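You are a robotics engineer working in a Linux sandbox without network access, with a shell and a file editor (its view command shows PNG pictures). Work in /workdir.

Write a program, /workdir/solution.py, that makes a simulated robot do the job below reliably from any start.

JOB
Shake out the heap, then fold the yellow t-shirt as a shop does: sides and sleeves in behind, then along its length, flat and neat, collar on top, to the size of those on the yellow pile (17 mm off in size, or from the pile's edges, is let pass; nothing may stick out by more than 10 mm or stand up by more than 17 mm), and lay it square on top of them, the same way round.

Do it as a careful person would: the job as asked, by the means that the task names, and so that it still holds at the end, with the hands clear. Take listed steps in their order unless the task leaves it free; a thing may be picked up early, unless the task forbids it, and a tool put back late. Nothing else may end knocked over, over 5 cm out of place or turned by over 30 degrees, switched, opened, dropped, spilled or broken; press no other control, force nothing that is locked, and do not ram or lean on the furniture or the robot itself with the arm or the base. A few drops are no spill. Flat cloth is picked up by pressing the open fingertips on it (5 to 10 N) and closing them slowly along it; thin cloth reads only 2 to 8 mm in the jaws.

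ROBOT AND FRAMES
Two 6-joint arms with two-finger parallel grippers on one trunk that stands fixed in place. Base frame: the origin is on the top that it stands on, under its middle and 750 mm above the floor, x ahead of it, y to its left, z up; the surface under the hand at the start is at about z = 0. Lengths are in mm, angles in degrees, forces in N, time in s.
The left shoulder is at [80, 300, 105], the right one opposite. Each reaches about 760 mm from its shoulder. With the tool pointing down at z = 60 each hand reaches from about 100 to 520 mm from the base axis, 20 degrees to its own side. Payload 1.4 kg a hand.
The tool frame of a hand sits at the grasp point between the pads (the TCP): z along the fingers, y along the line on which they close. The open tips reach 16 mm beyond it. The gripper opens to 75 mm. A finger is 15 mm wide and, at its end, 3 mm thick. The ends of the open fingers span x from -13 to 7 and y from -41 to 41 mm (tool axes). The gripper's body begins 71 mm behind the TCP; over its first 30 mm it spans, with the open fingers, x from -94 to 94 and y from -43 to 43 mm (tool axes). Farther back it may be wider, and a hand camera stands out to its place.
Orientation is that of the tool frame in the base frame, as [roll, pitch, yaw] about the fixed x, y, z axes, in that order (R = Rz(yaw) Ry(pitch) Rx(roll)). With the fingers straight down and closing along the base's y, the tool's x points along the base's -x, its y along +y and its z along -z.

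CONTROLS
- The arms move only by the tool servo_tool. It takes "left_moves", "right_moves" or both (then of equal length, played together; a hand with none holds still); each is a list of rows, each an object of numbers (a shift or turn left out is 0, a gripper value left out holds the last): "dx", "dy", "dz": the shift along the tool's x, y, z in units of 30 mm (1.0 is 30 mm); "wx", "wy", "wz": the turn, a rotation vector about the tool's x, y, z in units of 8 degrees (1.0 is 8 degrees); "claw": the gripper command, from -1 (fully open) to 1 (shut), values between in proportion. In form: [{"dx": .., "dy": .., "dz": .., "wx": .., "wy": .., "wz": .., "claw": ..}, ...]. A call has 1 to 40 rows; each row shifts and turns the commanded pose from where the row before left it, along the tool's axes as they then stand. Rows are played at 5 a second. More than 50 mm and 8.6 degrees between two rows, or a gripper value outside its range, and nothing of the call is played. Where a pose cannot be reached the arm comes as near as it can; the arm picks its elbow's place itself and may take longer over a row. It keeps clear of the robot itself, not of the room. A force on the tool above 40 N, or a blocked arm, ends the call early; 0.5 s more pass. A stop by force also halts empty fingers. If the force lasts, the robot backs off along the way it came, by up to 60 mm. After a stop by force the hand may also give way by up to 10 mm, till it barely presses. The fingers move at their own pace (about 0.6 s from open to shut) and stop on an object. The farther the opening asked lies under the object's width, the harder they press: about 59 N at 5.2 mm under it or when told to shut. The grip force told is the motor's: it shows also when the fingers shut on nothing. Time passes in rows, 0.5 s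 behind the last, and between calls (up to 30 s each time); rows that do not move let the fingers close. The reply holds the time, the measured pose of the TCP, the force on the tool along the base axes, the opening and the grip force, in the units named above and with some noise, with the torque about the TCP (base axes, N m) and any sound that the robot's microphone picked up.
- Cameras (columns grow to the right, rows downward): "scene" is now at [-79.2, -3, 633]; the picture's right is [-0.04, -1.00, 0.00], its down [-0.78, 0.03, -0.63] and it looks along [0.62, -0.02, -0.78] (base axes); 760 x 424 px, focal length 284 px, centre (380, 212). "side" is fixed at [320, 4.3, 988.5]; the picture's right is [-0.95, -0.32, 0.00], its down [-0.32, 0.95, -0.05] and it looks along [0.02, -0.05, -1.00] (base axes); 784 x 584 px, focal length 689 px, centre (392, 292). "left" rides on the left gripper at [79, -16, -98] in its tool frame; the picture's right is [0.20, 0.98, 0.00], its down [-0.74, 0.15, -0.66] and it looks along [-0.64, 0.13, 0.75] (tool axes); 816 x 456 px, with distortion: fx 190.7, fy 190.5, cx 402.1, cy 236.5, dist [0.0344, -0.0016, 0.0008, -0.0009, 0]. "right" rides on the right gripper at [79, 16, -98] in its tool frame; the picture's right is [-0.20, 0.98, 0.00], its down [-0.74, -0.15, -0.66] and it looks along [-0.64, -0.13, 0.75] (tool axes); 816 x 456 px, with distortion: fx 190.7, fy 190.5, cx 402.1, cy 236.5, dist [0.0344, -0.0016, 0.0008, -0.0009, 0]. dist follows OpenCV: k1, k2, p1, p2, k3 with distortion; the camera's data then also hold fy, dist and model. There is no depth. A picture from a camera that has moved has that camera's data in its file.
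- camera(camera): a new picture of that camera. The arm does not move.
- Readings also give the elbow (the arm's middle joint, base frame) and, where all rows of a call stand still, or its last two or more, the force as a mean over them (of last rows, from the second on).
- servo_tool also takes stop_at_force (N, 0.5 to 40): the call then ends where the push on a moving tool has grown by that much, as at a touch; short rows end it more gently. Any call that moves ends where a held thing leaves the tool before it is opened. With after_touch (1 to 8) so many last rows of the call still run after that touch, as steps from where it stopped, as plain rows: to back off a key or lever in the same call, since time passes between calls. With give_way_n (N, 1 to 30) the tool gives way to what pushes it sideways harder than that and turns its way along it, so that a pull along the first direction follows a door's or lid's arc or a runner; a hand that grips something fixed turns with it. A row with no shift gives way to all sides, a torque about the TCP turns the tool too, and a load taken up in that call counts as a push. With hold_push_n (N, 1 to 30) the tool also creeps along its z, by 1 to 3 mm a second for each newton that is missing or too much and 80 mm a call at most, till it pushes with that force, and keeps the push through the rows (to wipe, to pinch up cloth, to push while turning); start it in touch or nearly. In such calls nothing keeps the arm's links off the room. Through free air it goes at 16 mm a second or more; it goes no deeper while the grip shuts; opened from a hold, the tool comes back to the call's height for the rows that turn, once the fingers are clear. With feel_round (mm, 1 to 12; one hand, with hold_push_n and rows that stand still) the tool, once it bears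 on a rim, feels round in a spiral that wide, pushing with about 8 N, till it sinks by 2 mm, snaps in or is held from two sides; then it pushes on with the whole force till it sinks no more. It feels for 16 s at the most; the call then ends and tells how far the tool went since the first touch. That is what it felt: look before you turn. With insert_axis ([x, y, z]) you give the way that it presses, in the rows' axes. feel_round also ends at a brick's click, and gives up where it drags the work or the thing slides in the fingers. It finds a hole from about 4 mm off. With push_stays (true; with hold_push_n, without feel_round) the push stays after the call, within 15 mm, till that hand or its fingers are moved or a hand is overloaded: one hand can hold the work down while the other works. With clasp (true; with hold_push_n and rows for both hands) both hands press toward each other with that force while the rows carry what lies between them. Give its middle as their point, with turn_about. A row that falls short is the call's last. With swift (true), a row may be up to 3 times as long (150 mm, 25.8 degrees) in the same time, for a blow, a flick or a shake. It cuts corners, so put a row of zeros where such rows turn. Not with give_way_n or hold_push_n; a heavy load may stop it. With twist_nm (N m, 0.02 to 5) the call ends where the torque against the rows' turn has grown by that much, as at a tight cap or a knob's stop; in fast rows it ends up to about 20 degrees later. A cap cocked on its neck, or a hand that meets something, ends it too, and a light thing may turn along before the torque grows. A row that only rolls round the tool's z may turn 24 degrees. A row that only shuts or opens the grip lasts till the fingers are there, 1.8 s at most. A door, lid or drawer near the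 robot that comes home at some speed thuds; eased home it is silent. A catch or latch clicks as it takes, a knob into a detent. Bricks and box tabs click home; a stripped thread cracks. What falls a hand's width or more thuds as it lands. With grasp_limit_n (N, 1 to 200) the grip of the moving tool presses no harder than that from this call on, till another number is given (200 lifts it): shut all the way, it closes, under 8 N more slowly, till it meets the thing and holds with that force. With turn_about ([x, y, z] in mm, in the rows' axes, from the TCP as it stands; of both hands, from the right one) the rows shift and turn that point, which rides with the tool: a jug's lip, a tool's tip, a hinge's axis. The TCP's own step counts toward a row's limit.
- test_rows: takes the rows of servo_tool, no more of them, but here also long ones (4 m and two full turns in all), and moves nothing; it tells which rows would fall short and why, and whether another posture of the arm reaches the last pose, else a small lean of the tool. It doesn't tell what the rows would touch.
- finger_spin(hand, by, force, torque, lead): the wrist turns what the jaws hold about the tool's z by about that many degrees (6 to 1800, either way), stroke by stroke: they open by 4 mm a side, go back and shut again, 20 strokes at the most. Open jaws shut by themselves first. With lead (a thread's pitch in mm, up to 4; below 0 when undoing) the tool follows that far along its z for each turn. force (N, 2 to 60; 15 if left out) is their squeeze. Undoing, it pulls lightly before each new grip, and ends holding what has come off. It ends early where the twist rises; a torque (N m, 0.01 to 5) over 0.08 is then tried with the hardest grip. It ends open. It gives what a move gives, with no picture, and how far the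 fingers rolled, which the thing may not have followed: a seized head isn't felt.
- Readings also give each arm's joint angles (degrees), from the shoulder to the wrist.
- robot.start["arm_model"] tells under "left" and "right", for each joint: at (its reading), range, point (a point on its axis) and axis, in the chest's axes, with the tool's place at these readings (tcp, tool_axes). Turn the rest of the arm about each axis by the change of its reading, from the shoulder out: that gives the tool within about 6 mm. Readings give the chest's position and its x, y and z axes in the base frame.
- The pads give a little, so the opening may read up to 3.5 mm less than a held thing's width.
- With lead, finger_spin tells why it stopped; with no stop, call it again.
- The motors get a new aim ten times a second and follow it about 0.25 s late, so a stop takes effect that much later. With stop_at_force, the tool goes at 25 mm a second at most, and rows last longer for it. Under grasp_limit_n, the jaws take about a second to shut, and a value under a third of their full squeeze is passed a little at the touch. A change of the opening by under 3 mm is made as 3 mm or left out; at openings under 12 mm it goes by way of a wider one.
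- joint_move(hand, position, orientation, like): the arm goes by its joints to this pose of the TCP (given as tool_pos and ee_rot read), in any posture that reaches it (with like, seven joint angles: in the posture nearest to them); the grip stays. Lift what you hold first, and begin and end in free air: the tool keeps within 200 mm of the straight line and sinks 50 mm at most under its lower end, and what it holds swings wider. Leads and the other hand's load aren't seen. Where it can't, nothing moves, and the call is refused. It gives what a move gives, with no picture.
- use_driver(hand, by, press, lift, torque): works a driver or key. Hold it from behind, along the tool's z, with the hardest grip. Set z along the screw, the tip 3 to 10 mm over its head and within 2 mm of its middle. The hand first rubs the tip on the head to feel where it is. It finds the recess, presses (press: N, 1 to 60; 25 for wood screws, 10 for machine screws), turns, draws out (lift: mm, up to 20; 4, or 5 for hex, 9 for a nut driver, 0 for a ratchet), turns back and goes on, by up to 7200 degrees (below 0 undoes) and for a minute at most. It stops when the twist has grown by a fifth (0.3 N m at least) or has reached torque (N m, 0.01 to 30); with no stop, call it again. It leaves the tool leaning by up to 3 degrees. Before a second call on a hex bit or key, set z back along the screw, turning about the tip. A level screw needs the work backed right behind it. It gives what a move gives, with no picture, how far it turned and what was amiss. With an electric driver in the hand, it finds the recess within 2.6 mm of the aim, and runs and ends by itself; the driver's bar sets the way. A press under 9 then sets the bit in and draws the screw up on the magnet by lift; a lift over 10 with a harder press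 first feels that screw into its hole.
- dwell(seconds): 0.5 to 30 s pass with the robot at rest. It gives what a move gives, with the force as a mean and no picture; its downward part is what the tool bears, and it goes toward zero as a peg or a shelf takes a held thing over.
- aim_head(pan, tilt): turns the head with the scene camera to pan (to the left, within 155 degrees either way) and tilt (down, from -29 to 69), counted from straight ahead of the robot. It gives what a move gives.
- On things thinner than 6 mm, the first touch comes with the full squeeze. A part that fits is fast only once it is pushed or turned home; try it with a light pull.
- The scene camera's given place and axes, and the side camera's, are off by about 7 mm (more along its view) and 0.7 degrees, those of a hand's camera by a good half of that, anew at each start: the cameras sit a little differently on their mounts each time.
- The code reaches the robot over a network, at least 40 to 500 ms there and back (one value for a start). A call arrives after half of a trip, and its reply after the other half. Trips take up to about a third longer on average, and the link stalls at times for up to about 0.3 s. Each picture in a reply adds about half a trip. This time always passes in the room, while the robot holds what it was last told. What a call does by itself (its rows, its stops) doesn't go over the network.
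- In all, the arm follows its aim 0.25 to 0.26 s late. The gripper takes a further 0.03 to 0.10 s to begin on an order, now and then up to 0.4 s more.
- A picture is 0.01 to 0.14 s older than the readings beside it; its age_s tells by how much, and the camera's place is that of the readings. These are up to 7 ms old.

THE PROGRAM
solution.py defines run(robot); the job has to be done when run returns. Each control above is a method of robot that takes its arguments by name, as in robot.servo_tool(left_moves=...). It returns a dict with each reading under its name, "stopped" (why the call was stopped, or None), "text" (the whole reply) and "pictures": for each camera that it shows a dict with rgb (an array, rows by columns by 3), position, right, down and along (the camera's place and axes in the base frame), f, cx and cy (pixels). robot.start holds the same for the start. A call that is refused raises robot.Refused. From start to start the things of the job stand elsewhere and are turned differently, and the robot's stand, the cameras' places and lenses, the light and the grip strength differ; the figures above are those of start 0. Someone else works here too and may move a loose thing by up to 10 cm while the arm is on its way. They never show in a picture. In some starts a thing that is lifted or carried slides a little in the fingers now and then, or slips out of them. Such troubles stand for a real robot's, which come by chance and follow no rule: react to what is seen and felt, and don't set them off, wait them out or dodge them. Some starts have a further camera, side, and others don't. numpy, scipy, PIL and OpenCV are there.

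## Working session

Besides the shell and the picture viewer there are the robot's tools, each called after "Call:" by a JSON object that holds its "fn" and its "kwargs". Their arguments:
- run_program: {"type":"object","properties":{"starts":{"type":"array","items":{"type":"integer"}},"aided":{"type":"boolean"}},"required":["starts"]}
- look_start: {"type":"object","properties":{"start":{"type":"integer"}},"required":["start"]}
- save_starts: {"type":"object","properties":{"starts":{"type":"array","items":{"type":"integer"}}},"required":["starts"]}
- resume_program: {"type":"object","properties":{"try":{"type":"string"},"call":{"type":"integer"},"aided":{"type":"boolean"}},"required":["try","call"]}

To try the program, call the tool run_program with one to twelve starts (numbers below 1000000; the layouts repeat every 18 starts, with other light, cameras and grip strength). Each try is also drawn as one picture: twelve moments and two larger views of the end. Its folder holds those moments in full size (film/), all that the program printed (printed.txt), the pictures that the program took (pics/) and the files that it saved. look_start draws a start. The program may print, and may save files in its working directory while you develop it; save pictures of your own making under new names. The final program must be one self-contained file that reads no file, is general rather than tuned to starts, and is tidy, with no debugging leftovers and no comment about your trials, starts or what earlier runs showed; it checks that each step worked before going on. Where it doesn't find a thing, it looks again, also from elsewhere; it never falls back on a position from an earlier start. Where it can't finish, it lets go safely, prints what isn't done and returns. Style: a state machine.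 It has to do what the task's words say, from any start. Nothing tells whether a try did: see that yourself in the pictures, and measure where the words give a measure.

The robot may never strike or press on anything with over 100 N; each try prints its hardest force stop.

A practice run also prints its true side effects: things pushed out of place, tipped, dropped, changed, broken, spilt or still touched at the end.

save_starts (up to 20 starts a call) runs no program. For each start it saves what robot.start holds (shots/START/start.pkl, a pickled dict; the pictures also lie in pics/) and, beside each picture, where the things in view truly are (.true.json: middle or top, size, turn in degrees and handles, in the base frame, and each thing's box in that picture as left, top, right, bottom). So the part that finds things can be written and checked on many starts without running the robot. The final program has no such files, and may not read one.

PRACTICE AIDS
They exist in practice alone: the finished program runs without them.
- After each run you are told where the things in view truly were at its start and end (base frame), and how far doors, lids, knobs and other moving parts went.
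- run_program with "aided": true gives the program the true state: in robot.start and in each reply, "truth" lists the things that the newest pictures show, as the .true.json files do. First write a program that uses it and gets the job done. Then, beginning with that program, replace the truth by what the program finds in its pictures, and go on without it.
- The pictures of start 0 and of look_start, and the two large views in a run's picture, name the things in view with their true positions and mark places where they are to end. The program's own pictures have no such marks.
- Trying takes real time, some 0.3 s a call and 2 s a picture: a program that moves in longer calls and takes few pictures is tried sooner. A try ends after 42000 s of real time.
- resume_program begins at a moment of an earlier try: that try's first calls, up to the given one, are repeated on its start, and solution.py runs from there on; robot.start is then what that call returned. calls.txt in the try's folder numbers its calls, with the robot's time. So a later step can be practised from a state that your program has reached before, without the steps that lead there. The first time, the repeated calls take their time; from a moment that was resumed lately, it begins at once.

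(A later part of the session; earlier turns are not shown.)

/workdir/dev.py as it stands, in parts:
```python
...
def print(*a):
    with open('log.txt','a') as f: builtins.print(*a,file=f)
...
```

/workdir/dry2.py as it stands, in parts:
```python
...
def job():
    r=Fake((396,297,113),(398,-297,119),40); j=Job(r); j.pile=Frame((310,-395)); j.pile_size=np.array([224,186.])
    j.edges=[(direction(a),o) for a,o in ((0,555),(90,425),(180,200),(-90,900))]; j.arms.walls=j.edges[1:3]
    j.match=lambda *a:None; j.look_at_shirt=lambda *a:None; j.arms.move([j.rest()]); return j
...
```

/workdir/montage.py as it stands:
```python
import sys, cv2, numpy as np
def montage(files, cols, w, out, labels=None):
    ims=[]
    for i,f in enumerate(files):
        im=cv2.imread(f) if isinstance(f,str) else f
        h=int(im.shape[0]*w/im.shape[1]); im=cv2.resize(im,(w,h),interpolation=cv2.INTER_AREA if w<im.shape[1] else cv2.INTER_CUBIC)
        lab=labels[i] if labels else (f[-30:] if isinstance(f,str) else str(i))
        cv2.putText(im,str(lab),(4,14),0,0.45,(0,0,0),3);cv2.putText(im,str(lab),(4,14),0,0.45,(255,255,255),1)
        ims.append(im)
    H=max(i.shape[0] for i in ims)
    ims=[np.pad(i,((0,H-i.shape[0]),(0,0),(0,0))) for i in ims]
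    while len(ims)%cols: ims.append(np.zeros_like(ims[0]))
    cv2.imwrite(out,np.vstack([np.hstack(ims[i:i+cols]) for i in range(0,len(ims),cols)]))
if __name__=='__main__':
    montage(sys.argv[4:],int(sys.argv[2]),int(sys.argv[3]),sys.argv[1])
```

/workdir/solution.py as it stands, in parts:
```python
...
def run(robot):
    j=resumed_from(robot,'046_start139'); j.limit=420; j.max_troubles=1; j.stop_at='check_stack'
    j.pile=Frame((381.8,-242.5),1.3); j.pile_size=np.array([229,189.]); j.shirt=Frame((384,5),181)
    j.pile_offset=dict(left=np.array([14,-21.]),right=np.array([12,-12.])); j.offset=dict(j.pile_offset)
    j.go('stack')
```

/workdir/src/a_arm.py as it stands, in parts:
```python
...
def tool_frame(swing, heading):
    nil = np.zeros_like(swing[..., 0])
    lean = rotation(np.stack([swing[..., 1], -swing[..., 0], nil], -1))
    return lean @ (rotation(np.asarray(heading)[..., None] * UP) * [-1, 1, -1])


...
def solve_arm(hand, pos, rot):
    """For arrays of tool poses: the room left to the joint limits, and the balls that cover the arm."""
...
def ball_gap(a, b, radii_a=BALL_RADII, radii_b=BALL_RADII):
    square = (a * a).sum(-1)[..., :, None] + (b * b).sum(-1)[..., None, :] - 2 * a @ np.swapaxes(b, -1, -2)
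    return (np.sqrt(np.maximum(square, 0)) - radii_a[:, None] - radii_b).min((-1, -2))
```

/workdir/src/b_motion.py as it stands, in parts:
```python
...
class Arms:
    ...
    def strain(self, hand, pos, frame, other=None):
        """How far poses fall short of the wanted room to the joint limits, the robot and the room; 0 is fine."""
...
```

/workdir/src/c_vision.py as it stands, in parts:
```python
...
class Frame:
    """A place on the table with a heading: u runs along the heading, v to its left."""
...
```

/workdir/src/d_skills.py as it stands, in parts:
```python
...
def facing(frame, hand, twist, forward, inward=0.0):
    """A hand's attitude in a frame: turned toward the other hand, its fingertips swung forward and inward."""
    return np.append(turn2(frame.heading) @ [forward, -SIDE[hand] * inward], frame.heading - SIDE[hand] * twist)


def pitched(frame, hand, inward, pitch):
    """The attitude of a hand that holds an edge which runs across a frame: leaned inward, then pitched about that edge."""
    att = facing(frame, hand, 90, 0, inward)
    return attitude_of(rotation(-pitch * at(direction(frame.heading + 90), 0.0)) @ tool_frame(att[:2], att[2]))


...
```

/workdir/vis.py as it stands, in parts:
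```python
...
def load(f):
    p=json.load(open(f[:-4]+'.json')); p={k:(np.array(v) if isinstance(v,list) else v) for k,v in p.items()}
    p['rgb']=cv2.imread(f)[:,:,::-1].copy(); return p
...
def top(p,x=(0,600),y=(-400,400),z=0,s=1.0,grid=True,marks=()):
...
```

```bash
cd /workdir && sed -i "s/j.go('stack')/j.go('sight_pile')/" solution.py && cat solution.py && cat sidev.py && cat runs/049_start139/log.txt | tail -60
```

```text
exec(open('/workdir/devx.py').read())
@guarded
def run(robot):
    j=resumed_from(robot,'046_start139'); j.limit=420; j.max_troubles=1; j.stop_at='check_stack'
    j.pile=Frame((381.8,-242.5),1.3); j.pile_size=np.array([229,189.]); j.shirt=Frame((384,5),181)
    j.pile_offset=dict(left=np.array([14,-21.]),right=np.array([12,-12.])); j.offset=dict(j.pile_offset)
    j.go('sight_pile')
"""sidev.py RUNDIR [camera] : top views of all side pictures"""
import sys; from pics import *
d='runs/'+sys.argv[1]; ims=[];lab=[]
first=int(sys.argv[2]) if len(sys.argv)>2 else 0
for st,vis,cam,f,l in [e for e in listing(d) if e[2]=='side'][first:]:
    m=re.search(r'n(\[.*?\]) open \S+ top (\S+)',l); n=eval(m[1])
    if st in('stack','check_stack','restack','return_tray'): im=top(load(f),(200,560),(n[1]-180,n[1]+180),55,0.9)
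    elif st=='check_folded': im=top(load(f),(200,560),(-180,180),12,0.9)
    else: im=top(load(f),(80,620),(-270,270),8,1.35)
    ims.append(np.clip(im*1.25,0,255).astype(np.uint8)); lab.append(f'{st} {l.split()[0]} top {m[2]}')
montage(ims,min(4,len(ims)),400,'v/a.png',lab)
 #34 [281s t=] camera side  [[490,-68,13],[470,38,7],[416,-25,9],[408,-45,15]] n[495,4,2] open 0.28 top 38.0
 #35 [281s t=] camera scene  [[490,-68,13],[470,38,7],[416,-25,9],[408,-45,15]] n[495,4,2] open 0.28 top 38.0
=   bundle [208, 188, 181] [384, 5] pile [217, 182]
= fetch_tray t=169.2 #35
 #36 [282s t=171.2]    | l5 [267,323,400] e[-3,3,0] a[62,6,5] F[0,0,2] g22.3/0 | r5 [270,-323,397] e[0,-3,-3] a[62,-6,-5] F[2,2,-3] g21.8/0
 #37 [283s t=172.9] aim_head  
 #38 [284s t=] camera scene  [[490,-68,13],[470,38,7],[416,-25,9],[408,-45,15]] n[495,4,2] open 0.28 top 38.0
 #39 [286s t=176.2]    | r12 [335,-554,66] e[0,0,0] a[9,18,11] F[-5,6,-2] g21.8/0
 #40 [287s t=] camera right 
 #41 [288s t=177.8]    | r4 [337,-556,28] e[1,0,2] a[9,18,11] F[1,-2,2] g21.8/0
 #42 [289s t=179.1]    | r2 [337,-555,23] e[2,-5,-2] a[9,18,11] F[3,-5,1] g3.8/23
 #43 [294s t=182.1]    | r12 [393,-364,22] e[12,-13,-4] a[0,16,0] F[-2,0,-2] g4.9/29
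 #44 [296s t=183.7]    | r5 [381,-373,147] e[0,-2,-3] a[10,16,0] F[-5,2,-4] g15.9/0
= fetch_tray t=183.7 #44
 #45 [297s t=185.7]    | l7 [267,323,401] e[-3,3,1] a[62,6,5] F[0,0,0] g22.3/0 | r7 [269,-324,398] e[-1,-4,-2] a[62,-6,-5] F[0,0,-4] g15.9/0
 #46 [298s t=187.1] aim_head  
 #47 [298s t=] camera scene  [[490,-68,13],[470,38,7],[416,-25,9],[408,-45,15]] n[495,4,2] open 0.28 top 38.0
= stack t=187.1 #47
 #48 [299s t=188.2]    | l1 [267,323,401] e[-3,3,1] a[62,6,5] F[0,1,1] g22.3/0 | r1 [268,-324,399] e[-2,-4,-1] a[62,-6,-5] F[0,0,-2] g15.9/0
 #49 [300s t=189.3] aim_head  
 #50 [300s t=] camera scene  [[490,-68,13],[470,38,7],[416,-25,9],[408,-45,15]] n[495,4,2] open 0.28 top 38.0
 #51 [302s t=192.6]    | r12 [422,-300,283] e[0,-3,0] a[30,14,-89] F[-4,1,-4] g19.1/0
 #52 [303s t=] camera right 
 #53 [307s t=198.6]    | l25 [325,-112,132] e[1,1,6] a[33,-56,-59] F[1,0,3] g19.4/0 | r25 [269,-322,398] e[-1,-2,-2] a[62,-6,-5] F[0,0,-1] g19.1/0
 #54 [308s t=] camera left 
 #55 [310s t=202.2]    | l13 [267,323,400] e[-3,3,0] a[57,5,5] F[0,0,3] g19.4/0
 #56 [312s t=205.7]    | l14 [486,-168,108] e[3,3,7] a[20,-44,-89] F[-6,6,-2] g42.3/0 | r14 [486,-326,102] e[0,-1,1] a[4,22,91] F[-4,1,-1] g42.0/0
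 #57 [313s t=] camera left 
    match left [474, -168] offset [14, -21]
 #58 [314s t=] camera right 
    match right [477, -312] offset [12, -12]
 #59 [316s t=209.6]    | l14 [328,322,231] e[-2,2,1] a[26,2,4] F[0,-2,-2] g42.3/0 | r14 [330,-322,229] e[0,-2,-1] a[26,-2,-4] F[1,1,2] g42.0/0
 #60 [317s t=211.0] aim_head  
 #61 [318s t=] camera scene  [[490,-68,13],[470,38,7],[416,-25,9],[408,-45,15]] n[495,4,2] open 0.28 top 38.0
 #62 [321s t=215.4]    | l15 [304,60,67] e[2,1,5] a[4,-22,-90] F[1,-1,1] g42.3/0 | r15 [304,-82,62] e[3,-2,0] a[8,25,90] F[-1,-1,-2] g42.0/0
 #63 [321s t=] camera left 
    match left [289, 76] offset [8, -6]
 #64 [322s t=] camera right 
    match right [288, -68] offset [10, 0]
 #65 [340s t=218.2]    | l8 [305,65,27] e[9,-5,20] a[4,-22,-90] F[-2,0,10] g42.3/0 | r8 [308,-63,22] e[9,5,15] a[4,22,90] F[-2,0,8] g41.8/0
 #66 [522s t=225.4]    | l4 [303,65,30] e[16,-11,17] a[4,-22,-90] F[0,0,4] g6.4/37 | r4 [310,-61,24] e[20,12,16] a[4,22,90] F[0,0,5] g7.0/29
=   grips [-89, 67] [-85, -65] [208, 187] end 60
 #67 [732s t=231.4]    | l25 [265,-195,271] e[-1,3,1] a[51,-33,-89] F[1,0,0] g6.1/35 | r25 [266,-326,266] e[-2,-1,-4] a[41,24,67] F[1,2,1] g6.7/27
 #68 [737s t=] camera side  [[305,-353,84],[310,-231,84],[272,-295,106],[305,-310,127]] n[259,-280,48] open 0.1 top 278.0
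 #69 [912s t=235.3]    | l15 [451,-194,93] e[-2,0,11] a[25,-39,-89] F[-1,-2,2] g6.1/34 | r15 [452,-321,83] e[-3,-1,1] a[0,23,91] F[-3,0,0] g6.7/26
 #70 [918s t=] camera side  [[299,-352,45],[330,-205,57],[314,-278,65],[338,-306,58]] n[270,-254,34] open 0.25 top 98.0
 #71 [928s t=] camera scene  [[299,-352,45],[330,-205,57],[314,-278,65],[338,-306,58]] n[270,-254,34] open 0.25 top 98.0
 #72 [991s t=240.3]    | l20 [269,323,401] e[-1,3,1] a[62,6,5] F[0,-2,-4] g22.0/0 | r20 [269,-323,398] e[-1,-3,-2] a[62,-6,-5] F[0,1,-1] g21.8/0
= check_stack t=240.3 #72
 #73 [992s t=] camera side  [[299,-352,44],[329,-206,56],[313,-279,65],[338,-305,58]] n[271,-254,34] open 0.28 top 82.0
 #74 [993s t=242.0] aim_head  
 #75 [993s t=] camera scene  [[299,-352,44],[329,-206,56],[313,-279,65],[338,-305,58]] n[271,-254,34] open 0.28 top 82.0
 #76 [996s t=245.2]    | r12 [421,-301,282] e[-2,-5,-1] a[30,14,-89] F[-3,2,-4] g21.8/0
 #77 [997s t=] camera right 
 #78 [1001s t=251.1]    | l25 [326,-111,133] e[2,2,6] a[33,-56,-59] F[0,0,2] g19.1/0 | r25 [268,-323,397] e[-2,-3,-3] a[62,-6,-5] F[0,0,0] g21.8/0
 #79 [1002s t=] camera left 
 #80 [1005s t=254.7]    | l13 [266,323,401] e[-4,3,1] a[57,5,5] F[-1,-2,2] g19.1/0
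= return_tray t=254.7 #80
= STOP
= END t=254.7 real 1005
```

Call:
{"fn": "resume_program", "kwargs": {"try": "049_start139", "call": 119, "aided": true}}

```text
start 139: the program ran to its end; ended at 253 s after 23 calls; force stops 0; side effects: rs tray was pushed out of place; picture: runs/051_start139/film.png
truly, at the start (base frame, mm): yellow t-shirt middle [319.0, -73.0, 33.0], its own corners (two of the hem, then the upper outer ends) [[336.0, -55.0, 1.0], [323.0, -105.0, 2.0], [345.0, -160.0, 1.0], [274.0, -20.0, 1.0]], the middle of its top edge [319.0, -99.0, 69.0], 18% lying open; folded yellow t-shirt middle [309.0, -438.0, 35.0], turned 102.0 degrees; folded yellow t-shirt middle [305.0, -438.0, 14.0], turned 100.0 degrees; stock tray middle [308.0, -435.0, 11.0], turned 101.0 degrees
truly, at the end (base frame, mm): yellow t-shirt middle [438.0, -227.0, 53.0], its own corners (two of the hem, then the upper outer ends) [[299.0, -334.0, 56.0], [310.0, -221.0, 58.0], [401.0, -287.0, 70.0], [570.0, -220.0, -41.0]], the middle of its top edge [384.0, -150.0, 61.0], 35% lying open; folded yellow t-shirt middle [381.0, -248.0, 35.0], turned 96.0 degrees; folded yellow t-shirt middle [377.0, -247.0, 14.0], turned 94.0 degrees; stock tray middle [390.0, -249.0, 11.0], turned 89.0 degrees
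```

```bash
cd /workdir && cat runs/051_start139/log.txt; python sidev.py 051_start139
```

```text
edges [(-1, 544.1640509859649), (89, 432.3174967559065), (179, 186.63271592232954), (-91, 895.2251271719219)] pile [303, -421] 10 [217.5 182.2]
= sight_pile t=0 #0
 #1 [2s t=211.9]    | l5 [269,319,397] e[-1,-1,-3] a[62,6,5] F[-1,-1,0] g75.1/0 | r5 [270,-320,401] e[0,0,1] a[62,-6,-5] F[0,0,0] g75.1/0
 #2 [2s t=213.0] aim_head  
 #3 [3s t=] camera scene  [[490,-68,13],[470,38,7],[416,-25,9],[408,-45,15]] n[495,4,2] open 0.28 top 38.0
 #4 [6s t=218.2]    | l20 [311,-187,97] e[4,1,1] a[25,-21,-93] F[2,-5,1] g40.3/0 | r20 [310,-337,97] e[-1,-1,1] a[23,22,97] F[2,0,2] g38.9/0
 #5 [7s t=] camera left 
    match left [294, -168] offset [11, -18]
 #6 [8s t=] camera right 
    match right [299, -324] offset [3, -6]
 #7 [10s t=222.8]    | l16 [330,322,231] e[0,2,1] a[26,2,4] F[2,0,2] g40.3/0 | r16 [329,-321,231] e[-1,-1,1] a[26,-2,-4] F[2,0,2] g38.9/0
= stack t=222.8 #7
 #8 [11s t=224.3] aim_head  
 #9 [11s t=] camera scene  [[490,-68,13],[470,38,7],[416,-25,9],[408,-45,15]] n[495,4,2] open 0.28 top 38.0
=   open end [78, 86]
=   open end [88, -84]
 #10 [14s t=228.3]    | l14 [477,74,60] e[2,2,2] a[-8,-21,-88] F[0,0,0] g40.3/0 | r14 [477,-87,58] e[0,-2,0] a[-8,21,89] F[8,3,2] g38.9/0
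 #11 [15s t=] camera left 
    match left [463, 91] offset [14, -4]
 #12 [15s t=] camera right 
    match right [474, -78] offset [12, 9]
 #13 [29s t=231.1]    | l8 [477,86,21] e[0,0,21] a[-8,-21,-88] F[4,-2,8] g40.3/0 | r8 [485,-72,20] e[-1,-3,21] a[-8,21,89] F[2,0,8] g39.1/1
 #14 [107s t=237.5]    | l3 [477,85,22] e[-1,-1,21] a[-8,-21,-88] F[-2,1,6] g4.9/39 | r3 [479,-70,22] e[-8,-3,24] a[-8,21,89] F[-2,-1,8] g4.3/13
 #15 [109s t=] camera side  [[479,-67,16],[483,39,11],[423,-23,9],[416,-42,16]] n[501,7,2] open 0.27 top 38.0
=   across [91, -91]
 #16 [160s t=242.5]    | l20 [495,-165,281] e[0,1,-4] a[66,-34,-100] F[4,-6,3] g4.6/39 | r20 [491,-337,281] e[-2,-1,-4] a[54,27,104] F[-2,1,-2] g4.1/12
 #17 [162s t=] camera side  [[494,-332,278],[514,-217,268],[567,-235,163],[568,-234,4]] n[552,-171,220] open 0.14 top 281.0
 #18 [164s t=] camera scene  [[494,-332,278],[514,-217,268],[564,-243,164],[548,-239,4]] n[548,-171,218] open 0.13 top 281.0
 #19 [209s t=246.6]    | l14 [317,-175,88] e[11,-3,10] a[44,-22,-97] F[2,-3,2] g4.6/39 | r14 [303,-341,78] e[-2,1,0] a[52,23,93] F[2,0,2] g4.1/13
 #20 [211s t=] camera side  [[307,-336,75],[340,-213,75],[435,-226,92],[577,-245,-43]] n[400,-160,62] open 0.33 top 92.0
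 #21 [213s t=] camera scene  [[307,-336,75],[340,-213,75],[435,-226,92],[577,-245,-43]] n[400,-160,62] open 0.33 top 92.0
 #22 [238s t=252.9]    | l25 [271,321,400] e[1,1,0] a[57,5,5] F[0,-3,-4] g17.7/0 | r25 [270,-320,400] e[0,0,0] a[57,-5,-5] F[0,-1,-3] g17.4/0
= check_stack t=252.9 #22
 #23 [239s t=] camera side  [[299,-334,56],[310,-221,58],[401,-287,70],[570,-220,-41]] n[384,-150,61] open 0.35 top 87.0
= STOP
= END t=252.9 real 239
```

View /workdir/v/a.png

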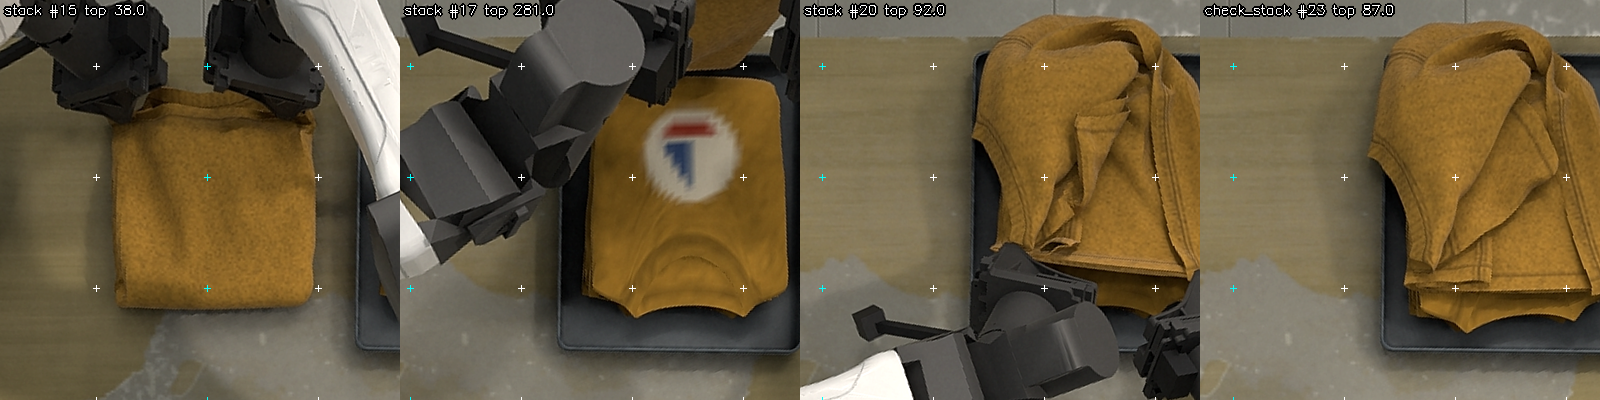

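```bash
cd /workdir && cat pics.py && cat vis.py | head -60 && ls runs/051_start139/pics/ | head -40
```

```text
"""pictures of a run by state: usage pics.py RUN STATE CAMERA which(last/first/all) [starts] [max]"""
import sys,glob,re,cv2,numpy as np
from montage import montage
from vis import load,top
def listing(d):
    """(state, visit, camera, file, log line) for every picture"""
    txt=open(d+'/log.txt').read()
    files={c:sorted(glob.glob(d+f'/pics/*_{c}.png')) for c in ('scene','side','left','right')}
    files={c:f[max(len(f)-txt.count('] camera '+c),0):] for c,f in files.items()}
    out=[]; state=None; visit=0
    for l in open(d+'/log.txt'):
        m=re.match(r'= (\w+) t=',l)
        if m: state=m[1]; visit+=1
        m=re.search(r'\] camera (\w+)',l)
        if m and files[m[1]]: out.append((state,visit,m[1],files[m[1]].pop(0),l))
    return out
def dirs(run): return sorted(glob.glob(f'runs/{run}_*'),key=lambda s:int(s.split('start')[-1].split('_')[0]))
import numpy as np, cv2, json, glob
def load(f):
    p=json.load(open(f[:-4]+'.json')); p={k:(np.array(v) if isinstance(v,list) else v) for k,v in p.items()}
    p['rgb']=cv2.imread(f)[:,:,::-1].copy(); return p
def project(p,P):
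    d=np.asarray(P,float)-p['position']; z=d@p['along']; z=np.where(z>1,z,np.nan)
    x=d@p['right']/z; y=d@p['down']/z
    if 'dist' in p:
        k1,k2,p1,p2,k3=p['dist']; r2=x*x+y*y; s=1+k1*r2+k2*r2*r2
        s=np.where(r2<9,s,np.nan)
        x,y=x*s+2*p1*x*y+p2*(r2+2*x*x), y*s+p1*(r2+2*y*y)+2*p2*x*y
    return np.stack([p['cx']+p['f']*x,p['cy']+p.get('fy',p['f'])*y],-1)
def top(p,x=(0,600),y=(-400,400),z=0,s=1.0,grid=True,marks=()):
    X,Y=np.meshgrid(np.arange(x[1],x[0],-s),np.arange(y[1],y[0],-s),indexing='ij')
    uv=np.nan_to_num(project(p,np.stack([X,Y,np.full_like(X,z,dtype=float)],-1)),nan=-100).astype(np.float32)
    im=cv2.remap(p['rgb'][:,:,::-1],uv[...,0],uv[...,1],cv2.INTER_CUBIC)
    if grid:
        for gx in range(int(np.ceil(x[0]/100))*100,x[1]+1,100):
            for gy in range(int(np.ceil(y[0]/100))*100,y[1]+1,100):
                cv2.drawMarker(im,(int((y[1]-gy)/s),int((x[1]-gx)/s)),(255,255,255) if gy else (255,255,0),0,7)
    for m in marks: cv2.circle(im,(int((y[1]-m[1])/s),int((x[1]-m[0])/s)),3,(255,0,255),-1)
    return im
152_scene.json
152_scene.png
154_left.json
154_left.png
155_right.json
155_right.png
158_scene.json
158_scene.png
160_left.json
160_left.png
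161_right.json
161_right.png
165_side.json
165_side.png
167_side.json
167_side.png
168_scene.json
168_scene.png
170_side.json
170_side.png
171_scene.json
171_scene.png
173_side.json
173_side.png
```

```bash
cd /workdir && cat > /tmp/z1.py <<'E'
import sys; sys.path.insert(0,'/workdir')
from vis import *
from montage import montage
d='runs/051_start139/pics/'
import glob
f0=[f for f in sorted(glob.glob('runs/049_start139/pics/*_side.png'))]
print(f0)
ims=[top(load(d+'158_scene.png'),(380,560),(-120,120),8,0.4),top(load(d+'165_side.png'),(380,560),(-120,120),8,0.4),load(d+'160_left.png')['rgb'][:,:,::-1],load(d+'161_right.png')['rgb'][:,:,::-1], top(load(d+'160_left.png'),(380,560),(-120,120),8,0.4),top(load(d+'161_right.png'),(380,560),(-120,120),8,0.4)]
ims=[np.clip(i*1.3,0,255).astype(np.uint8) for i in ims]
montage(ims,2,750,'v/a.png',['scene','side','l','r','lt','rt'])
E
python /tmp/z1.py
```

```text
['runs/049_start139/pics/080_side.png', 'runs/049_start139/pics/102_side.png', 'runs/049_start139/pics/111_side.png', 'runs/049_start139/pics/116_side.png', 'runs/049_start139/pics/153_side.png', 'runs/049_start139/pics/155_side.png', 'runs/049_start139/pics/158_side.png']
```

View /workdir/v/a.png

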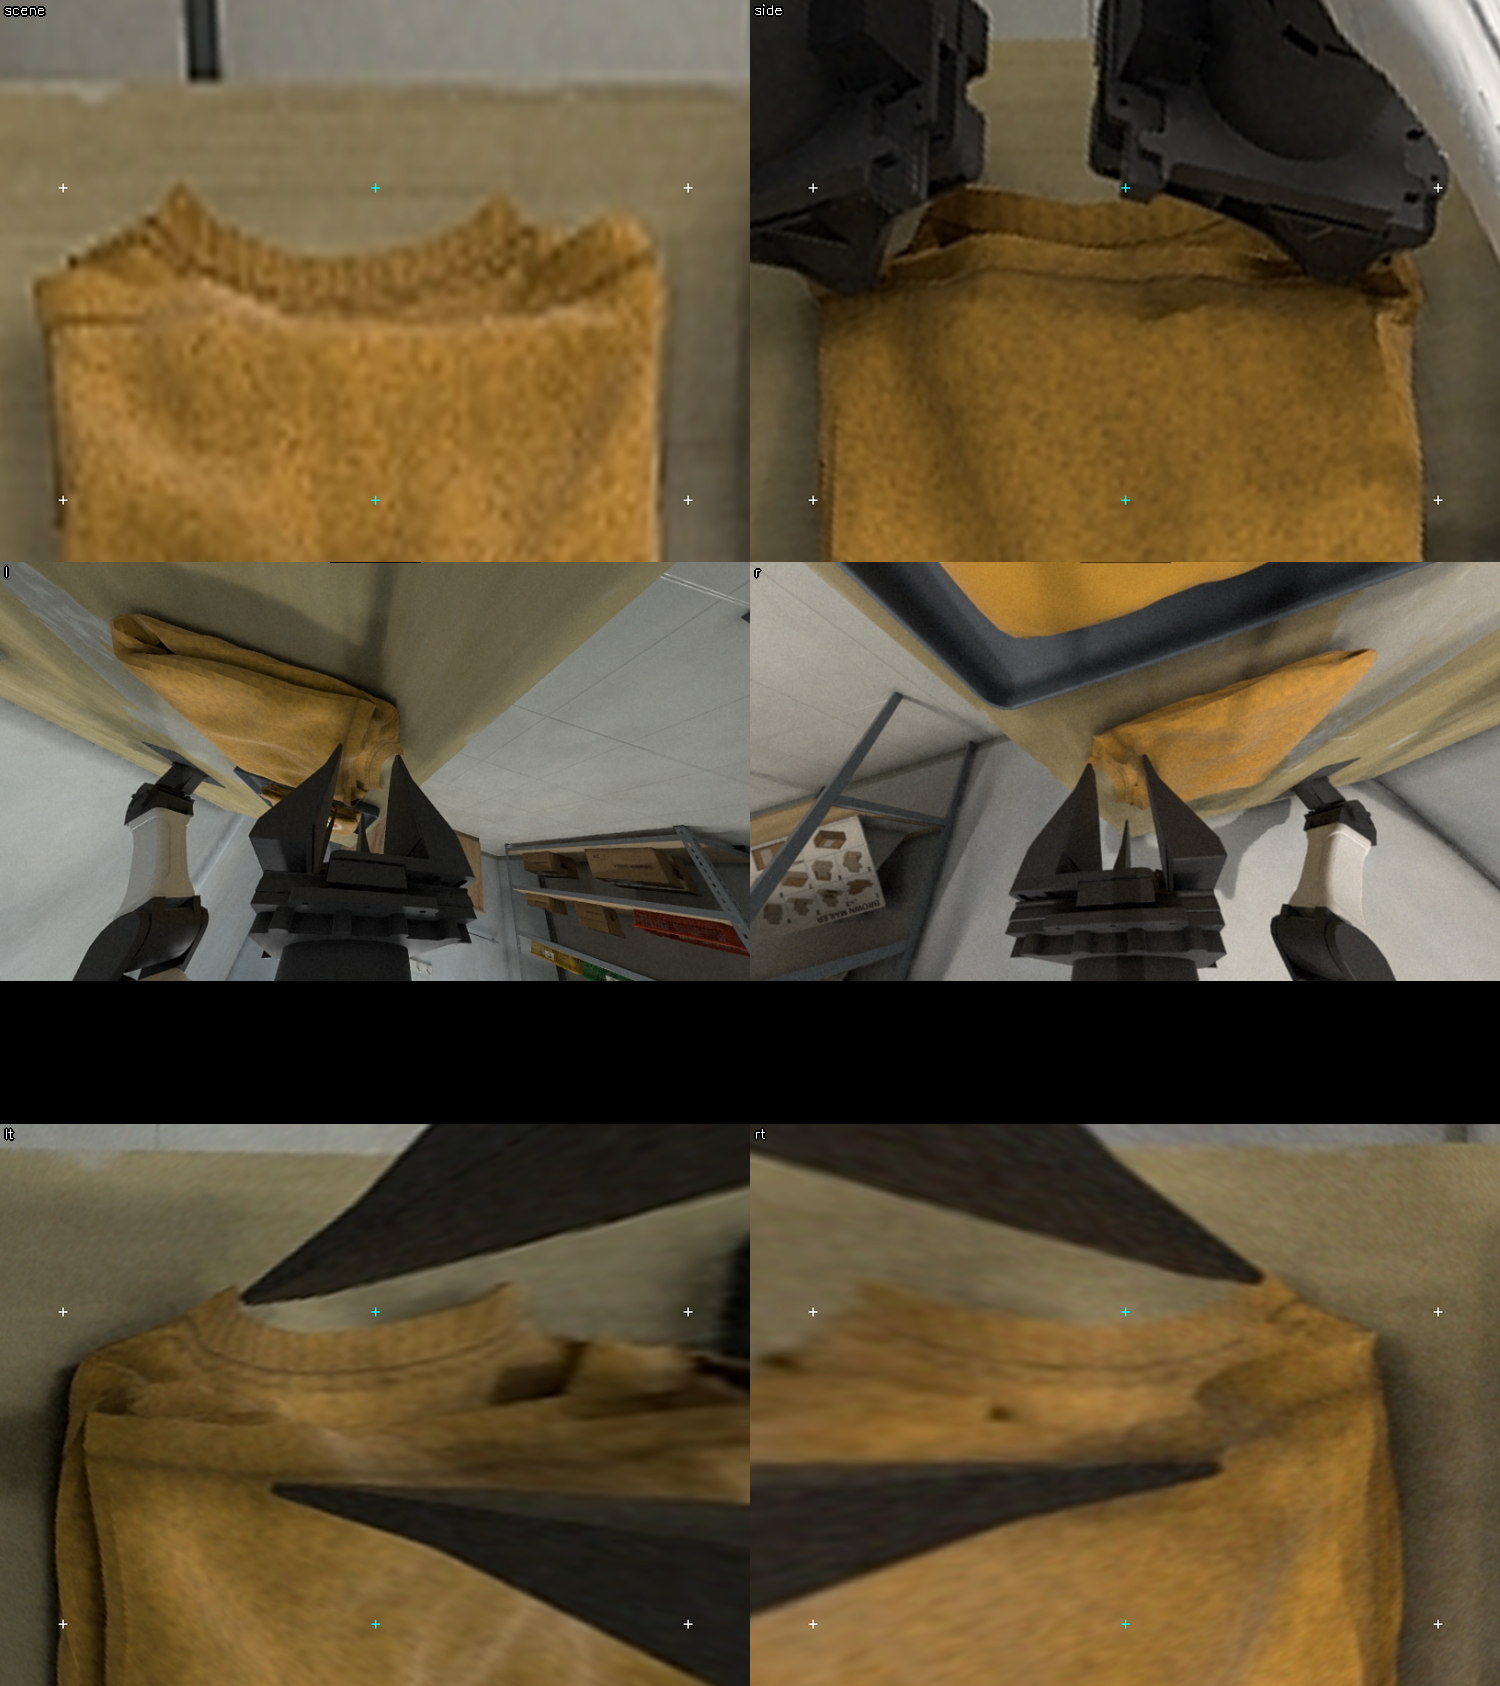

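```bash
cd /workdir && cat t7.py; cat dry2.py | head -60; cat > /tmp/r1.py <<'E'
exec(open('/workdir/devx.py').read())
f=Frame((0,0),0)
for x in (420,440,460,477,490):
    row=[]
    for p in (-8,-14,-18,-22,-26,-30,-35):
        a=pitched(f,'left',21,p); s,b=solve_arm('left',np.array([x,86,20.]),tool_frame(a[:2],a[2])); s2,b2=solve_arm('left',np.array([x,86,60.]),tool_frame(a[:2],a[2]))
        row.append((round(float(s)),round(float(s2))))
    print(x,row)
E
python /tmp/r1.py; grep -n "" runs/041_*/log.txt | tail -40 | cut -c1-220
```

```text
exec(open('/workdir/dry2.py').read().split("if __name__")[0])
for px,py,half in ((385,-240,78),(385,-215,74),(385,-260,80),(365,-235,78),(400,-235,78)):
    j=job(); j.side=j.peek=lambda:None; j.pile=Frame((px,py),1); j.pile_size=np.array([227,187.]); j.shirt=Frame((384,5),181)
    fr=j.shirt.moved(0,0,180)
    j.take=lambda f,**k:j.pinch({h:Spot(fr.place([90,SIDE[h]*half]),pitched(fr,h,HOLD_LEAN,-8),40.) for h in HANDS},None,58.)
    mv=j.arms.move
    def move(legs,**k): mv(legs,**k); notes.append(str([I(j.arms.att[h]) for h in HANDS]))
    j.arms.move=move
    j.find_pile=lambda:(None,D(frame=j.pile,length=220,width=182))
    show('sight',j,j.sight_pile)
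    show('stack',j,j.stack)
import sys,os; sys.path.insert(0,'/workdir')
from fake import Fake
os.makedirs('/tmp/f_start0',exist_ok=True); os.chdir('/tmp/f_start0'); open('log.txt','w')
exec(open('/workdir/devx.py').read())
plan=Arms.plan; notes=[]
def plan2(s,legs,start=None):
    out=plan(s,legs,start)
    if out[2]>0.45:
        o=f'STRAIN {out[2]:.2f}'
        for h,t in out[0].items():
            fr=tool_frame(t[:,3:5],t[:,5]); sl,B=solve_arm(h,t[:,:3],fr); st=s.strain(h,t[:,:3],fr); k=st.argmax()
            if st[k]>0.4: o+=f' [{h} {k}/{len(t)} {I(t[k,:6])} slack {sl[k]:.0f} body {body_gap(h,B)[k]:.0f}]'
        notes.append(o)
    return out
Arms.plan=plan2
class D:
    def __init__(s,**k): s.__dict__.update(k)
    def tip(s,*a): return s.t
    def extent(s,a): return s.t[1],0
def job():
    r=Fake((396,297,113),(398,-297,119),40); j=Job(r); j.pile=Frame((310,-395)); j.pile_size=np.array([224,186.])
    j.edges=[(direction(a),o) for a,o in ((0,555),(90,425),(180,200),(-90,900))]; j.arms.walls=j.edges[1:3]
    j.match=lambda *a:None; j.look_at_shirt=lambda *a:None; j.arms.move([j.rest()]); return j
def show(name,j,f):
    t=j.arms.reading['t']
    try: f()
    except Trouble as e: notes.append('TROUBLE '+str(e))
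    print(name,f"{j.arms.reading['t']-t:.1f}s",*notes); notes.clear()
def tip_take(j,dx=0,dy=0):
    def take(f):
        h=OTHER[j.holder]; side=SIDE[j.holder]
        j.pinch(j.spots(j.work,{h:(282+dx,side*(14+dy),side*51)},42.),None)
    return take
if __name__=='__main__':
  for L in (200,260,320,420,520):
    for v in (0,):
        j=job(); j.holder='left'; j.holds_end=True; j.arms.move([Leg({'left':Goal(np.array([300,50,30.]),attitude(-40),0.)},free=True)])
        j.look_at_hanging=lambda h:D(t=(v,550-L)); j.take=tip_take(j,20,30); show(f'hang {L} {v}',j,j.hang)
        if L>220:
            j.tauten=lambda *a:j.arms.move([j.abreast(400,230,490)]) or 230; show('  stretch',j,j.stretch); show('  trade',j,j.trade); show('  stretch',j,j.stretch)
  for half,tilt,dep in ((240,0,215),(225,4,260),(150,0,420),(165,30,390),(165,-30,330),(220,0,340),(220,20,400),(190,-24,300)):
    j=job(); j.arms.move([j.abreast(400,half,490)]); j.half_span=half; j.drape=D(tilt=tilt); j.look_at_hanging=lambda h:D(tilt=0,middle=-2*tilt,depth=dep)
    show(f'lay {half} {tilt} {dep}',j,j.lay_lower_edge)
  j=job(); j.arms.gap=dict(left=0.,right=0.); j.arms.move([j.along_hem(420,146,490,82)]); j.half_span=146; show('turn',j,j.turn_over)
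  for fr in (Frame((303,-30),78),Frame((285,-30),90),Frame((303,-30),65),Frame((285,0),0),Frame((285,30),20),Frame((115,0),0)):
    j=job(); sp=j.spots(fr,{h:(0,SIDE[h]*142,-90*SIDE[h]) for h in HANDS},34.)
    j.take=lambda f:j.pinch(sp,None); j.half_span=142; j.look_at_hanging=lambda h:D(depths=lambda:[0],print_depth=lambda:None)
    show(f'take {I(fr.origin)} {fr.heading} {[I(s.att) for s in sp.values()]}',j,j.take_hem)
    j.holder='left'; j.look_at_hanging=lambda h:D(t=(0,100)); j.take=tip_take(j); show('  trade',j,j.trade)
420 [(27, 18), (17, 9), (11, 2), (4, -5), (-3, -14), (-13, -27), (-26, -31)]
440 [(23, 14), (13, 4), (6, -4), (-3, -16), (-15, -24), (-23, -27), (-26, -30)]
460 [(19, 10), (7, -3), (-2, -18), (-16, -21), (-20, -24), (-23, -27), (-26, -30)]
477 [(14, 4), (0, -14), (-13, -17), (-16, -20), (-19, -23), (-23, -28), (-30, -35)]
490 [(9, -2), (-10, -14), (-13, -17), (-16, -22), (-22, -28), (-29, -34), (-36, -41)]
36:= stack t=165.5 #29
37: #30 [100s t=166.5]    | l1 [272,320,397] e[2,0,-3] a[57,5,5] F[0,-1,-2] g21.8/0 | r1 [265,-320,402] e[-5,0,2] a[57,-5,-5] F[0,-1,0] g15.7/0
38: #31 [101s t=167.7] aim_head  
39: #32 [101s t=] camera scene  [[459,-22,20],[441,25,5],[386,4,11],[390,52,16]] n[482,22,2] open 0.29 top 41.0
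40: #33 [104s t=172.3]    | l16 [302,-156,99] e[2,1,-2] a[21,-21,-87] F[1,-3,0] g54.7/0 | r16 [300,-311,105] e[-3,-1,4] a[19,23,93] F[0,0,0] g53.8/0
41: #34 [104s t=] camera left 
42:    match left [306, -163] offset [-8, 8]
43: #35 [105s t=] camera right 
44:    match right [314, -313] offset [-10, 24]
45: #36 [107s t=176.5]    | l15 [331,319,230] e[1,-1,0] a[30,2,4] F[-3,-2,-3] g54.7/0 | r15 [326,-319,232] e[-4,1,2] a[30,-2,-4] F[-1,0,0] g53.8/0
46: #37 [108s t=177.9] aim_head  
47: #38 [109s t=] camera scene  [[459,-22,20],[441,25,5],[386,4,11],[390,52,16]] n[482,22,2] open 0.29 top 41.0
48: #39 [110s t=181.7]    | l14 [458,92,67] e[3,1,1] a[-9,-24,-91] F[-8,2,-3] g54.7/0 | r14 [443,-61,74] e[-4,2,8] a[-8,25,89] F[-6,-4,-1] g53.8/0
49: #40 [111s t=] camera left 
50:    match left [461, 85] offset [-4, 6]
51: #41 [112s t=] camera right 
52:    match right [459, -65] offset [-3, 8]
53: #42 [124s t=184.3]    | l8 [460,89,23] e[3,-2,23] a[-13,-22,-91] F[0,1,10] g54.4/0 | r8 [452,-55,23] e[-3,2,23] a[-13,22,89] F[4,1,9] g53.4/0
54: #43 [196s t=191.0]    | l3 [455,88,22] e[2,-5,20] a[-13,-22,-91] F[3,-1,7] g4.8/56 | r3 [451,-54,26] e[-9,4,24] a[-13,22,89] F[-2,0,5] g7.7/13
55:    grip 69.9
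56: #44 [198s t=] camera side  [[452,-17,28],[454,25,7],[398,4,12],[403,51,15]] n[467,22,8] open 0.25 top 36.0
57: #45 [200s t=] camera scene  [[452,-17,28],[454,25,7],[398,4,12],[403,51,15]] n[467,22,8] open 0.25 top 36.0
58: #46 [203s t=] camera left 
59: #47 [205s t=] camera right 
60: #48 [254s t=196.4]    | l20 [478,-146,290] e[-1,0,-5] a[60,-36,-87] F[-5,7,-4] g4.5/56 | r20 [478,-276,296] e[-7,2,0] a[71,32,101] F[-1,0,-1] g6.7/8
61: #49 [255s t=] camera side  [[475,-237,299],[492,-210,283],[508,-234,223],[502,-182,218]] n[499,-205,302] open 0.1 top 317.0
62: #50 [257s t=] camera scene  [[475,-237,299],[492,-210,283],[506,-235,222],[501,-182,218]] n[499,-205,302] open 0.1 top 317.0
63: #51 [300s t=200.6]    | l16 [290,-157,81] e[4,-1,1] a[36,-24,-87] F[1,-3,1] g4.5/56 | r16 [290,-289,86] e[-1,0,6] a[38,29,109] F[2,-1,2] g6.7/8
64: #52 [302s t=] camera side  [[284,-249,80],[306,-219,67],[379,-234,63],[375,-184,55]] n[312,-212,84] open 0.24 top 96.0
65: #53 [305s t=] camera scene  [[284,-249,80],[306,-219,67],[379,-234,63],[375,-184,55]] n[312,-212,84] open 0.24 top 96.0
66: #54 [308s t=] camera left 
67: #55 [311s t=] camera right 
68: #56 [338s t=208.4]    | l29 [273,321,401] e[3,1,1] a[57,5,5] F[0,-2,-4] g21.8/0 | r29 [264,-321,405] e[-6,-1,5] a[57,-5,-5] F[0,-2,3] g21.8/0
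69:= check_stack t=208.4 #56
70: #57 [338s t=] camera side  [[278,-252,60],[301,-220,61],[379,-235,63],[375,-185,55]] n[277,-213,69] open 0.26 top 90.0
71: #58 [339s t=209.9] aim_head  
72: #59 [340s t=] camera scene  [[278,-252,60],[301,-220,61],[379,-235,63],[375,-185,55]] n[277,-213,69] open 0.26 top 90.0
73:= return_tray t=209.9 #59
74:= STOP
75:= END t=209.9 real 340
```

```bash
cd /workdir && head -42 runs/049_start139/log.txt | cut -c1-230; sed -n 55,125p runs/049_start139/calls.txt | cut -c1-100
```

```text
edges [(-1, 544.1640509859649), (89, 432.3174967559065), (179, 186.63271592232954), (-91, 895.2251271719219)] pile [303, -421] 10 [217.5 182.2]
= spread t=0 #0
 #1 [50s t=112.4]    | l40 [139,146,93] e[-191,-174,-137] a[21,2,4] F[-1,1,-2] g23.5/0 | r40 [140,-144,91] e[-190,176,-139] a[26,-2,-4] F[0,-1,-3] g24.4/0
 #2 [51s t=114.8]    | l8 [330,324,231] e[0,4,1] a[21,2,4] F[-1,-2,-1] g23.5/0 | r8 [331,-322,230] e[1,-2,0] a[26,-2,-4] F[-4,0,-4] g24.4/0
= check_spread t=114.8 #2
 #3 [52s t=] camera side  [[135,-154,4],[133,153,9],[466,250,9],[470,-142,1]] n[554,9,2] open 0.96 top 20.0
 #4 [52s t=116.3] aim_head  
 #5 [53s t=] camera scene  [[135,-154,4],[133,153,9],[466,250,9],[470,-142,1]] n[554,9,2] open 0.96 top 20.0
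=   spread [432, 158, 244, 196, 1] [127, 12]
= fold_side t=116.3 #5
 #6 [53s t=] camera scene  [[135,-154,4],[133,153,9],[466,250,9],[470,-142,1]] n[554,9,2] open 0.96 top 20.0
 #7 [56s t=120.6]    | l14 [432,249,52] e[1,4,4] a[5,0,1] F[4,-1,1] g29.6/0 | r14 [159,163,50] e[4,-1,2] a[-5,1,-15] F[-2,-9,-2] g30.4/0
 #8 [56s t=] camera left 
    match left [431, 245] offset [9, -3]
 #9 [57s t=] camera right 
    match right [156, 164] offset [4, -6]
 #10 [64s t=122.9]    | l6 [442,246,17] e[2,4,13] a[5,0,1] F[2,0,6] g29.6/0 | r6 [162,159,22] e[1,1,22] a[-5,1,-15] F[3,2,12] g30.4/0
 #11 [77s t=125.0]    | l3 [442,239,18] e[4,1,17] a[5,0,1] F[0,0,7] g2.0/56 | r3 [160,157,22] e[1,0,22] a[-5,1,-15] F[2,-1,7] g2.3/54
 #12 [100s t=128.6]    | l14 [444,-17,33] e[1,2,5] a[18,7,1] F[-2,2,1] g2.0/55 | r14 [159,39,30] e[4,-1,2] a[-4,24,-15] F[1,1,2] g2.3/55
 #13 [116s t=132.7]    | l16 [329,323,230] e[-1,3,0] a[26,2,4] F[-3,0,-3] g22.3/0 | r16 [330,-321,230] e[0,-1,0] a[26,-2,-4] F[-2,0,-2] g22.0/0
= fold_side t=132.7 #13
 #14 [117s t=] camera scene  [[128,-147,4],[134,33,17],[470,-23,13],[463,-139,1]] n[549,13,2] open 0.73 top 42.0
 #15 [119s t=136.8]    | l14 [171,-135,54] e[3,1,6] a[-5,-1,16] F[-1,-1,0] g28.4/0 | r14 [441,-174,50] e[1,-1,2] a[10,0,1] F[-3,-1,1] g31.0/0
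 #16 [120s t=] camera right 
    match right [435, -167] offset [9, -12]
 #17 [121s t=] camera left 
    match left [159, -132] offset [0, -26]
 #18 [130s t=139.4]    | l7 [163,-157,24] e[4,1,23] a[-5,-1,16] F[1,1,6] g28.4/1 | r7 [447,-180,19] e[3,0,16] a[10,0,1] F[2,0,8] g31.0/0
 #19 [149s t=141.6]    | l3 [160,-156,24] e[4,2,21] a[-5,-1,16] F[0,3,5] g2.3/55 | r3 [449,-175,19] e[7,4,18] a[10,0,1] F[1,1,6] g2.0/54
 #20 [174s t=144.7]    | l11 [158,-54,31] e[6,-2,3] a[-5,-19,16] F[-1,1,0] g2.0/55 | r11 [445,-11,32] e[3,-1,4] a[22,-9,1] F[1,2,2] g2.0/55
 #21 [189s t=148.6]    | l15 [328,323,232] e[-2,3,2] a[26,2,4] F[-3,-1,-3] g21.5/0 | r15 [332,-322,229] e[2,-2,-1] a[26,-2,-4] F[0,1,-2] g22.0/0
= fold_length t=148.6 #21
 #22 [190s t=] camera side  [[125,-38,14],[132,25,11],[465,-22,9],[453,-42,21]] n[545,4,2] open 0.52 top 40.0
 #23 [190s t=] camera scene  [[125,-38,14],[132,25,11],[465,-22,9],[453,-42,21]] n[545,4,2] open 0.52 top 40.0
=   strip [430, 88, 1] [116, 12] [[85, -87], [89, -87], [89, -89], [87, -92]]
 #24 [194s t=153.2]    | l16 [123,61,51] e[3,1,3] a[4,-15,-75] F[-1,-1,3] g33.6/0 | r16 [135,-68,48] e[5,0,0] a[-14,37,111] F[0,2,3] g33.9/0
 #25 [194s t=] camera left 
    match left [119, 78] offset [3, -21]
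 #26 [195s t=] camera right 
    match right [121, -56] offset [3, 4]
 #27 [201s t=155.4]    | l5 [124,57,27] e[2,0,15] a[4,-15,-75] F[0,0,14] g33.6/0 | r5 [131,-42,20] e[7,9,10] a[-13,42,111] F[2,0,6] g33.9/0
 #28 [217s t=157.8]    | l4 [126,56,27] e[6,-1,10] a[4,-15,-75] F[0,2,8] g2.9/34 | r4 [126,-47,21] e[9,14,12] a[-13,42,111] F[1,1,2] g2.6/50
55 85.2 s servo_tool
56 96.1 s servo_tool
57 99.5 s servo_tool
58 100.9 s servo_tool
59 102.2 s aim_head
60 102.3 s camera
61 112.4 s servo_tool
62 114.8 s servo_tool
63 115.0 s camera
64 116.3 s aim_head
65 116.4 s camera
66 116.7 s camera
67 120.6 s servo_tool
68 120.7 s camera
69 120.9 s camera
70 122.9 s servo_tool
71 125.0 s servo_tool
72 128.6 s servo_tool
73 132.7 s servo_tool
74 132.8 s camera
75 136.8 s servo_tool
76 137.0 s camera
77 137.2 s camera
78 139.4 s servo_tool
79 141.6 s servo_tool
80 144.7 s servo_tool
81 148.6 s servo_tool
82 148.7 s camera
83 148.9 s camera
84 153.2 s servo_tool
85 153.4 s camera
86 153.6 s camera
87 155.4 s servo_tool
88 157.8 s servo_tool
89 163.5 s servo_tool
90 163.6 s camera
91 163.8 s camera
92 164.0 s camera
93 169.2 s servo_tool
94 169.3 s camera
95 169.4 s camera
96 171.2 s servo_tool
97 172.9 s aim_head
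98 173.0 s camera
99 176.2 s servo_tool
100 176.3 s camera
101 177.8 s servo_tool
102 179.1 s servo_tool
103 182.1 s servo_tool
104 183.7 s servo_tool
105 185.7 s servo_tool
106 187.1 s aim_head
107 187.2 s camera
108 188.2 s servo_tool
109 189.3 s aim_head
110 189.4 s camera
111 192.6 s servo_tool
112 192.7 s camera
113 198.6 s servo_tool
114 198.7 s camera
115 202.2 s servo_tool
116 205.7 s servo_tool
117 205.8 s camera
118 206.0 s camera
119 209.6 s servo_tool
120 211.0 s aim_head
121 211.1 s camera
122 215.4 s servo_tool
123 215.6 s camera
124 215.8 s camera
125 218.2 s servo_tool
```

```bash
cd /workdir && cat > /tmp/r2.py <<'E'
exec(open('/workdir/dry2.py').read().split("if __name__")[0])
j=job(); A=j.arms; f=Frame((0,0),0)
for z in (60,100,150,200,240,280,320):
    row=[]
    for x in (60,80,100,120,140,170):
        best=[]
        for fw in (-10,0,10,20,30,40,50,60):
          for inw in (20,27,35,45):
            for tw in (80,96,110):
                B={};st=0
                for h in HANDS:
                    a=facing(f,h,tw,fw,inw); R=tool_frame(a[:2],a[2]); p=np.array([x,70*SIDE[h]+12,z]); B[h]=solve_arm(h,p,R)[1]; st=max(st,A.strain(h,p,R))
                st=max(st,(18-ball_gap(B['left'],B['right']))/18)
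                best.append((round(float(st),1),abs(inw-27)+abs(tw-96)*.5+abs(fw-20)*.2,fw,inw,tw))
        b=min(best); row.append(f'{x}:{b[0]} f{b[2]} i{b[3]} t{b[4]}')
    print(z,' | '.join(row))
E
python /tmp/r2.py
```

```text
60 60:1.7 f40 i35 t110 | 80:1.8 f30 i27 t80 | 100:1.8 f-10 i27 t80 | 120:1.1 f-10 i27 t80 | 140:0.6 f-10 i27 t80 | 170:0.0 f-10 i35 t80
100 60:1.6 f40 i45 t110 | 80:1.7 f50 i45 t80 | 100:1.7 f40 i27 t80 | 120:1.4 f-10 i27 t80 | 140:0.7 f-10 i27 t80 | 170:0.3 f-10 i27 t96
150 60:1.6 f30 i27 t80 | 80:1.3 f60 i45 t80 | 100:1.2 f60 i45 t96 | 120:1.4 f-10 i27 t80 | 140:0.6 f-10 i27 t80 | 170:0.3 f-10 i27 t96
200 60:0.9 f50 i45 t80 | 80:1.0 f60 i45 t80 | 100:1.3 f40 i27 t96 | 120:0.9 f-10 i27 t80 | 140:0.6 f-10 i27 t96 | 170:0.1 f-10 i35 t80
240 60:0.6 f50 i45 t80 | 80:0.7 f30 i27 t110 | 100:0.7 f-10 i27 t80 | 120:0.5 f-10 i27 t96 | 140:0.4 f-10 i27 t96 | 170:0.0 f-10 i35 t96
280 60:0.8 f30 i35 t96 | 80:0.7 f50 i45 t110 | 100:0.8 f30 i27 t96 | 120:0.5 f-10 i35 t80 | 140:0.6 f-10 i35 t110 | 170:0.0 f-10 i45 t80
320 60:1.0 f30 i45 t110 | 80:1.0 f0 i35 t96 | 100:1.0 f30 i35 t96 | 120:0.8 f50 i35 t96 | 140:0.6 f10 i35 t80 | 170:0.2 f0 i45 t80
```

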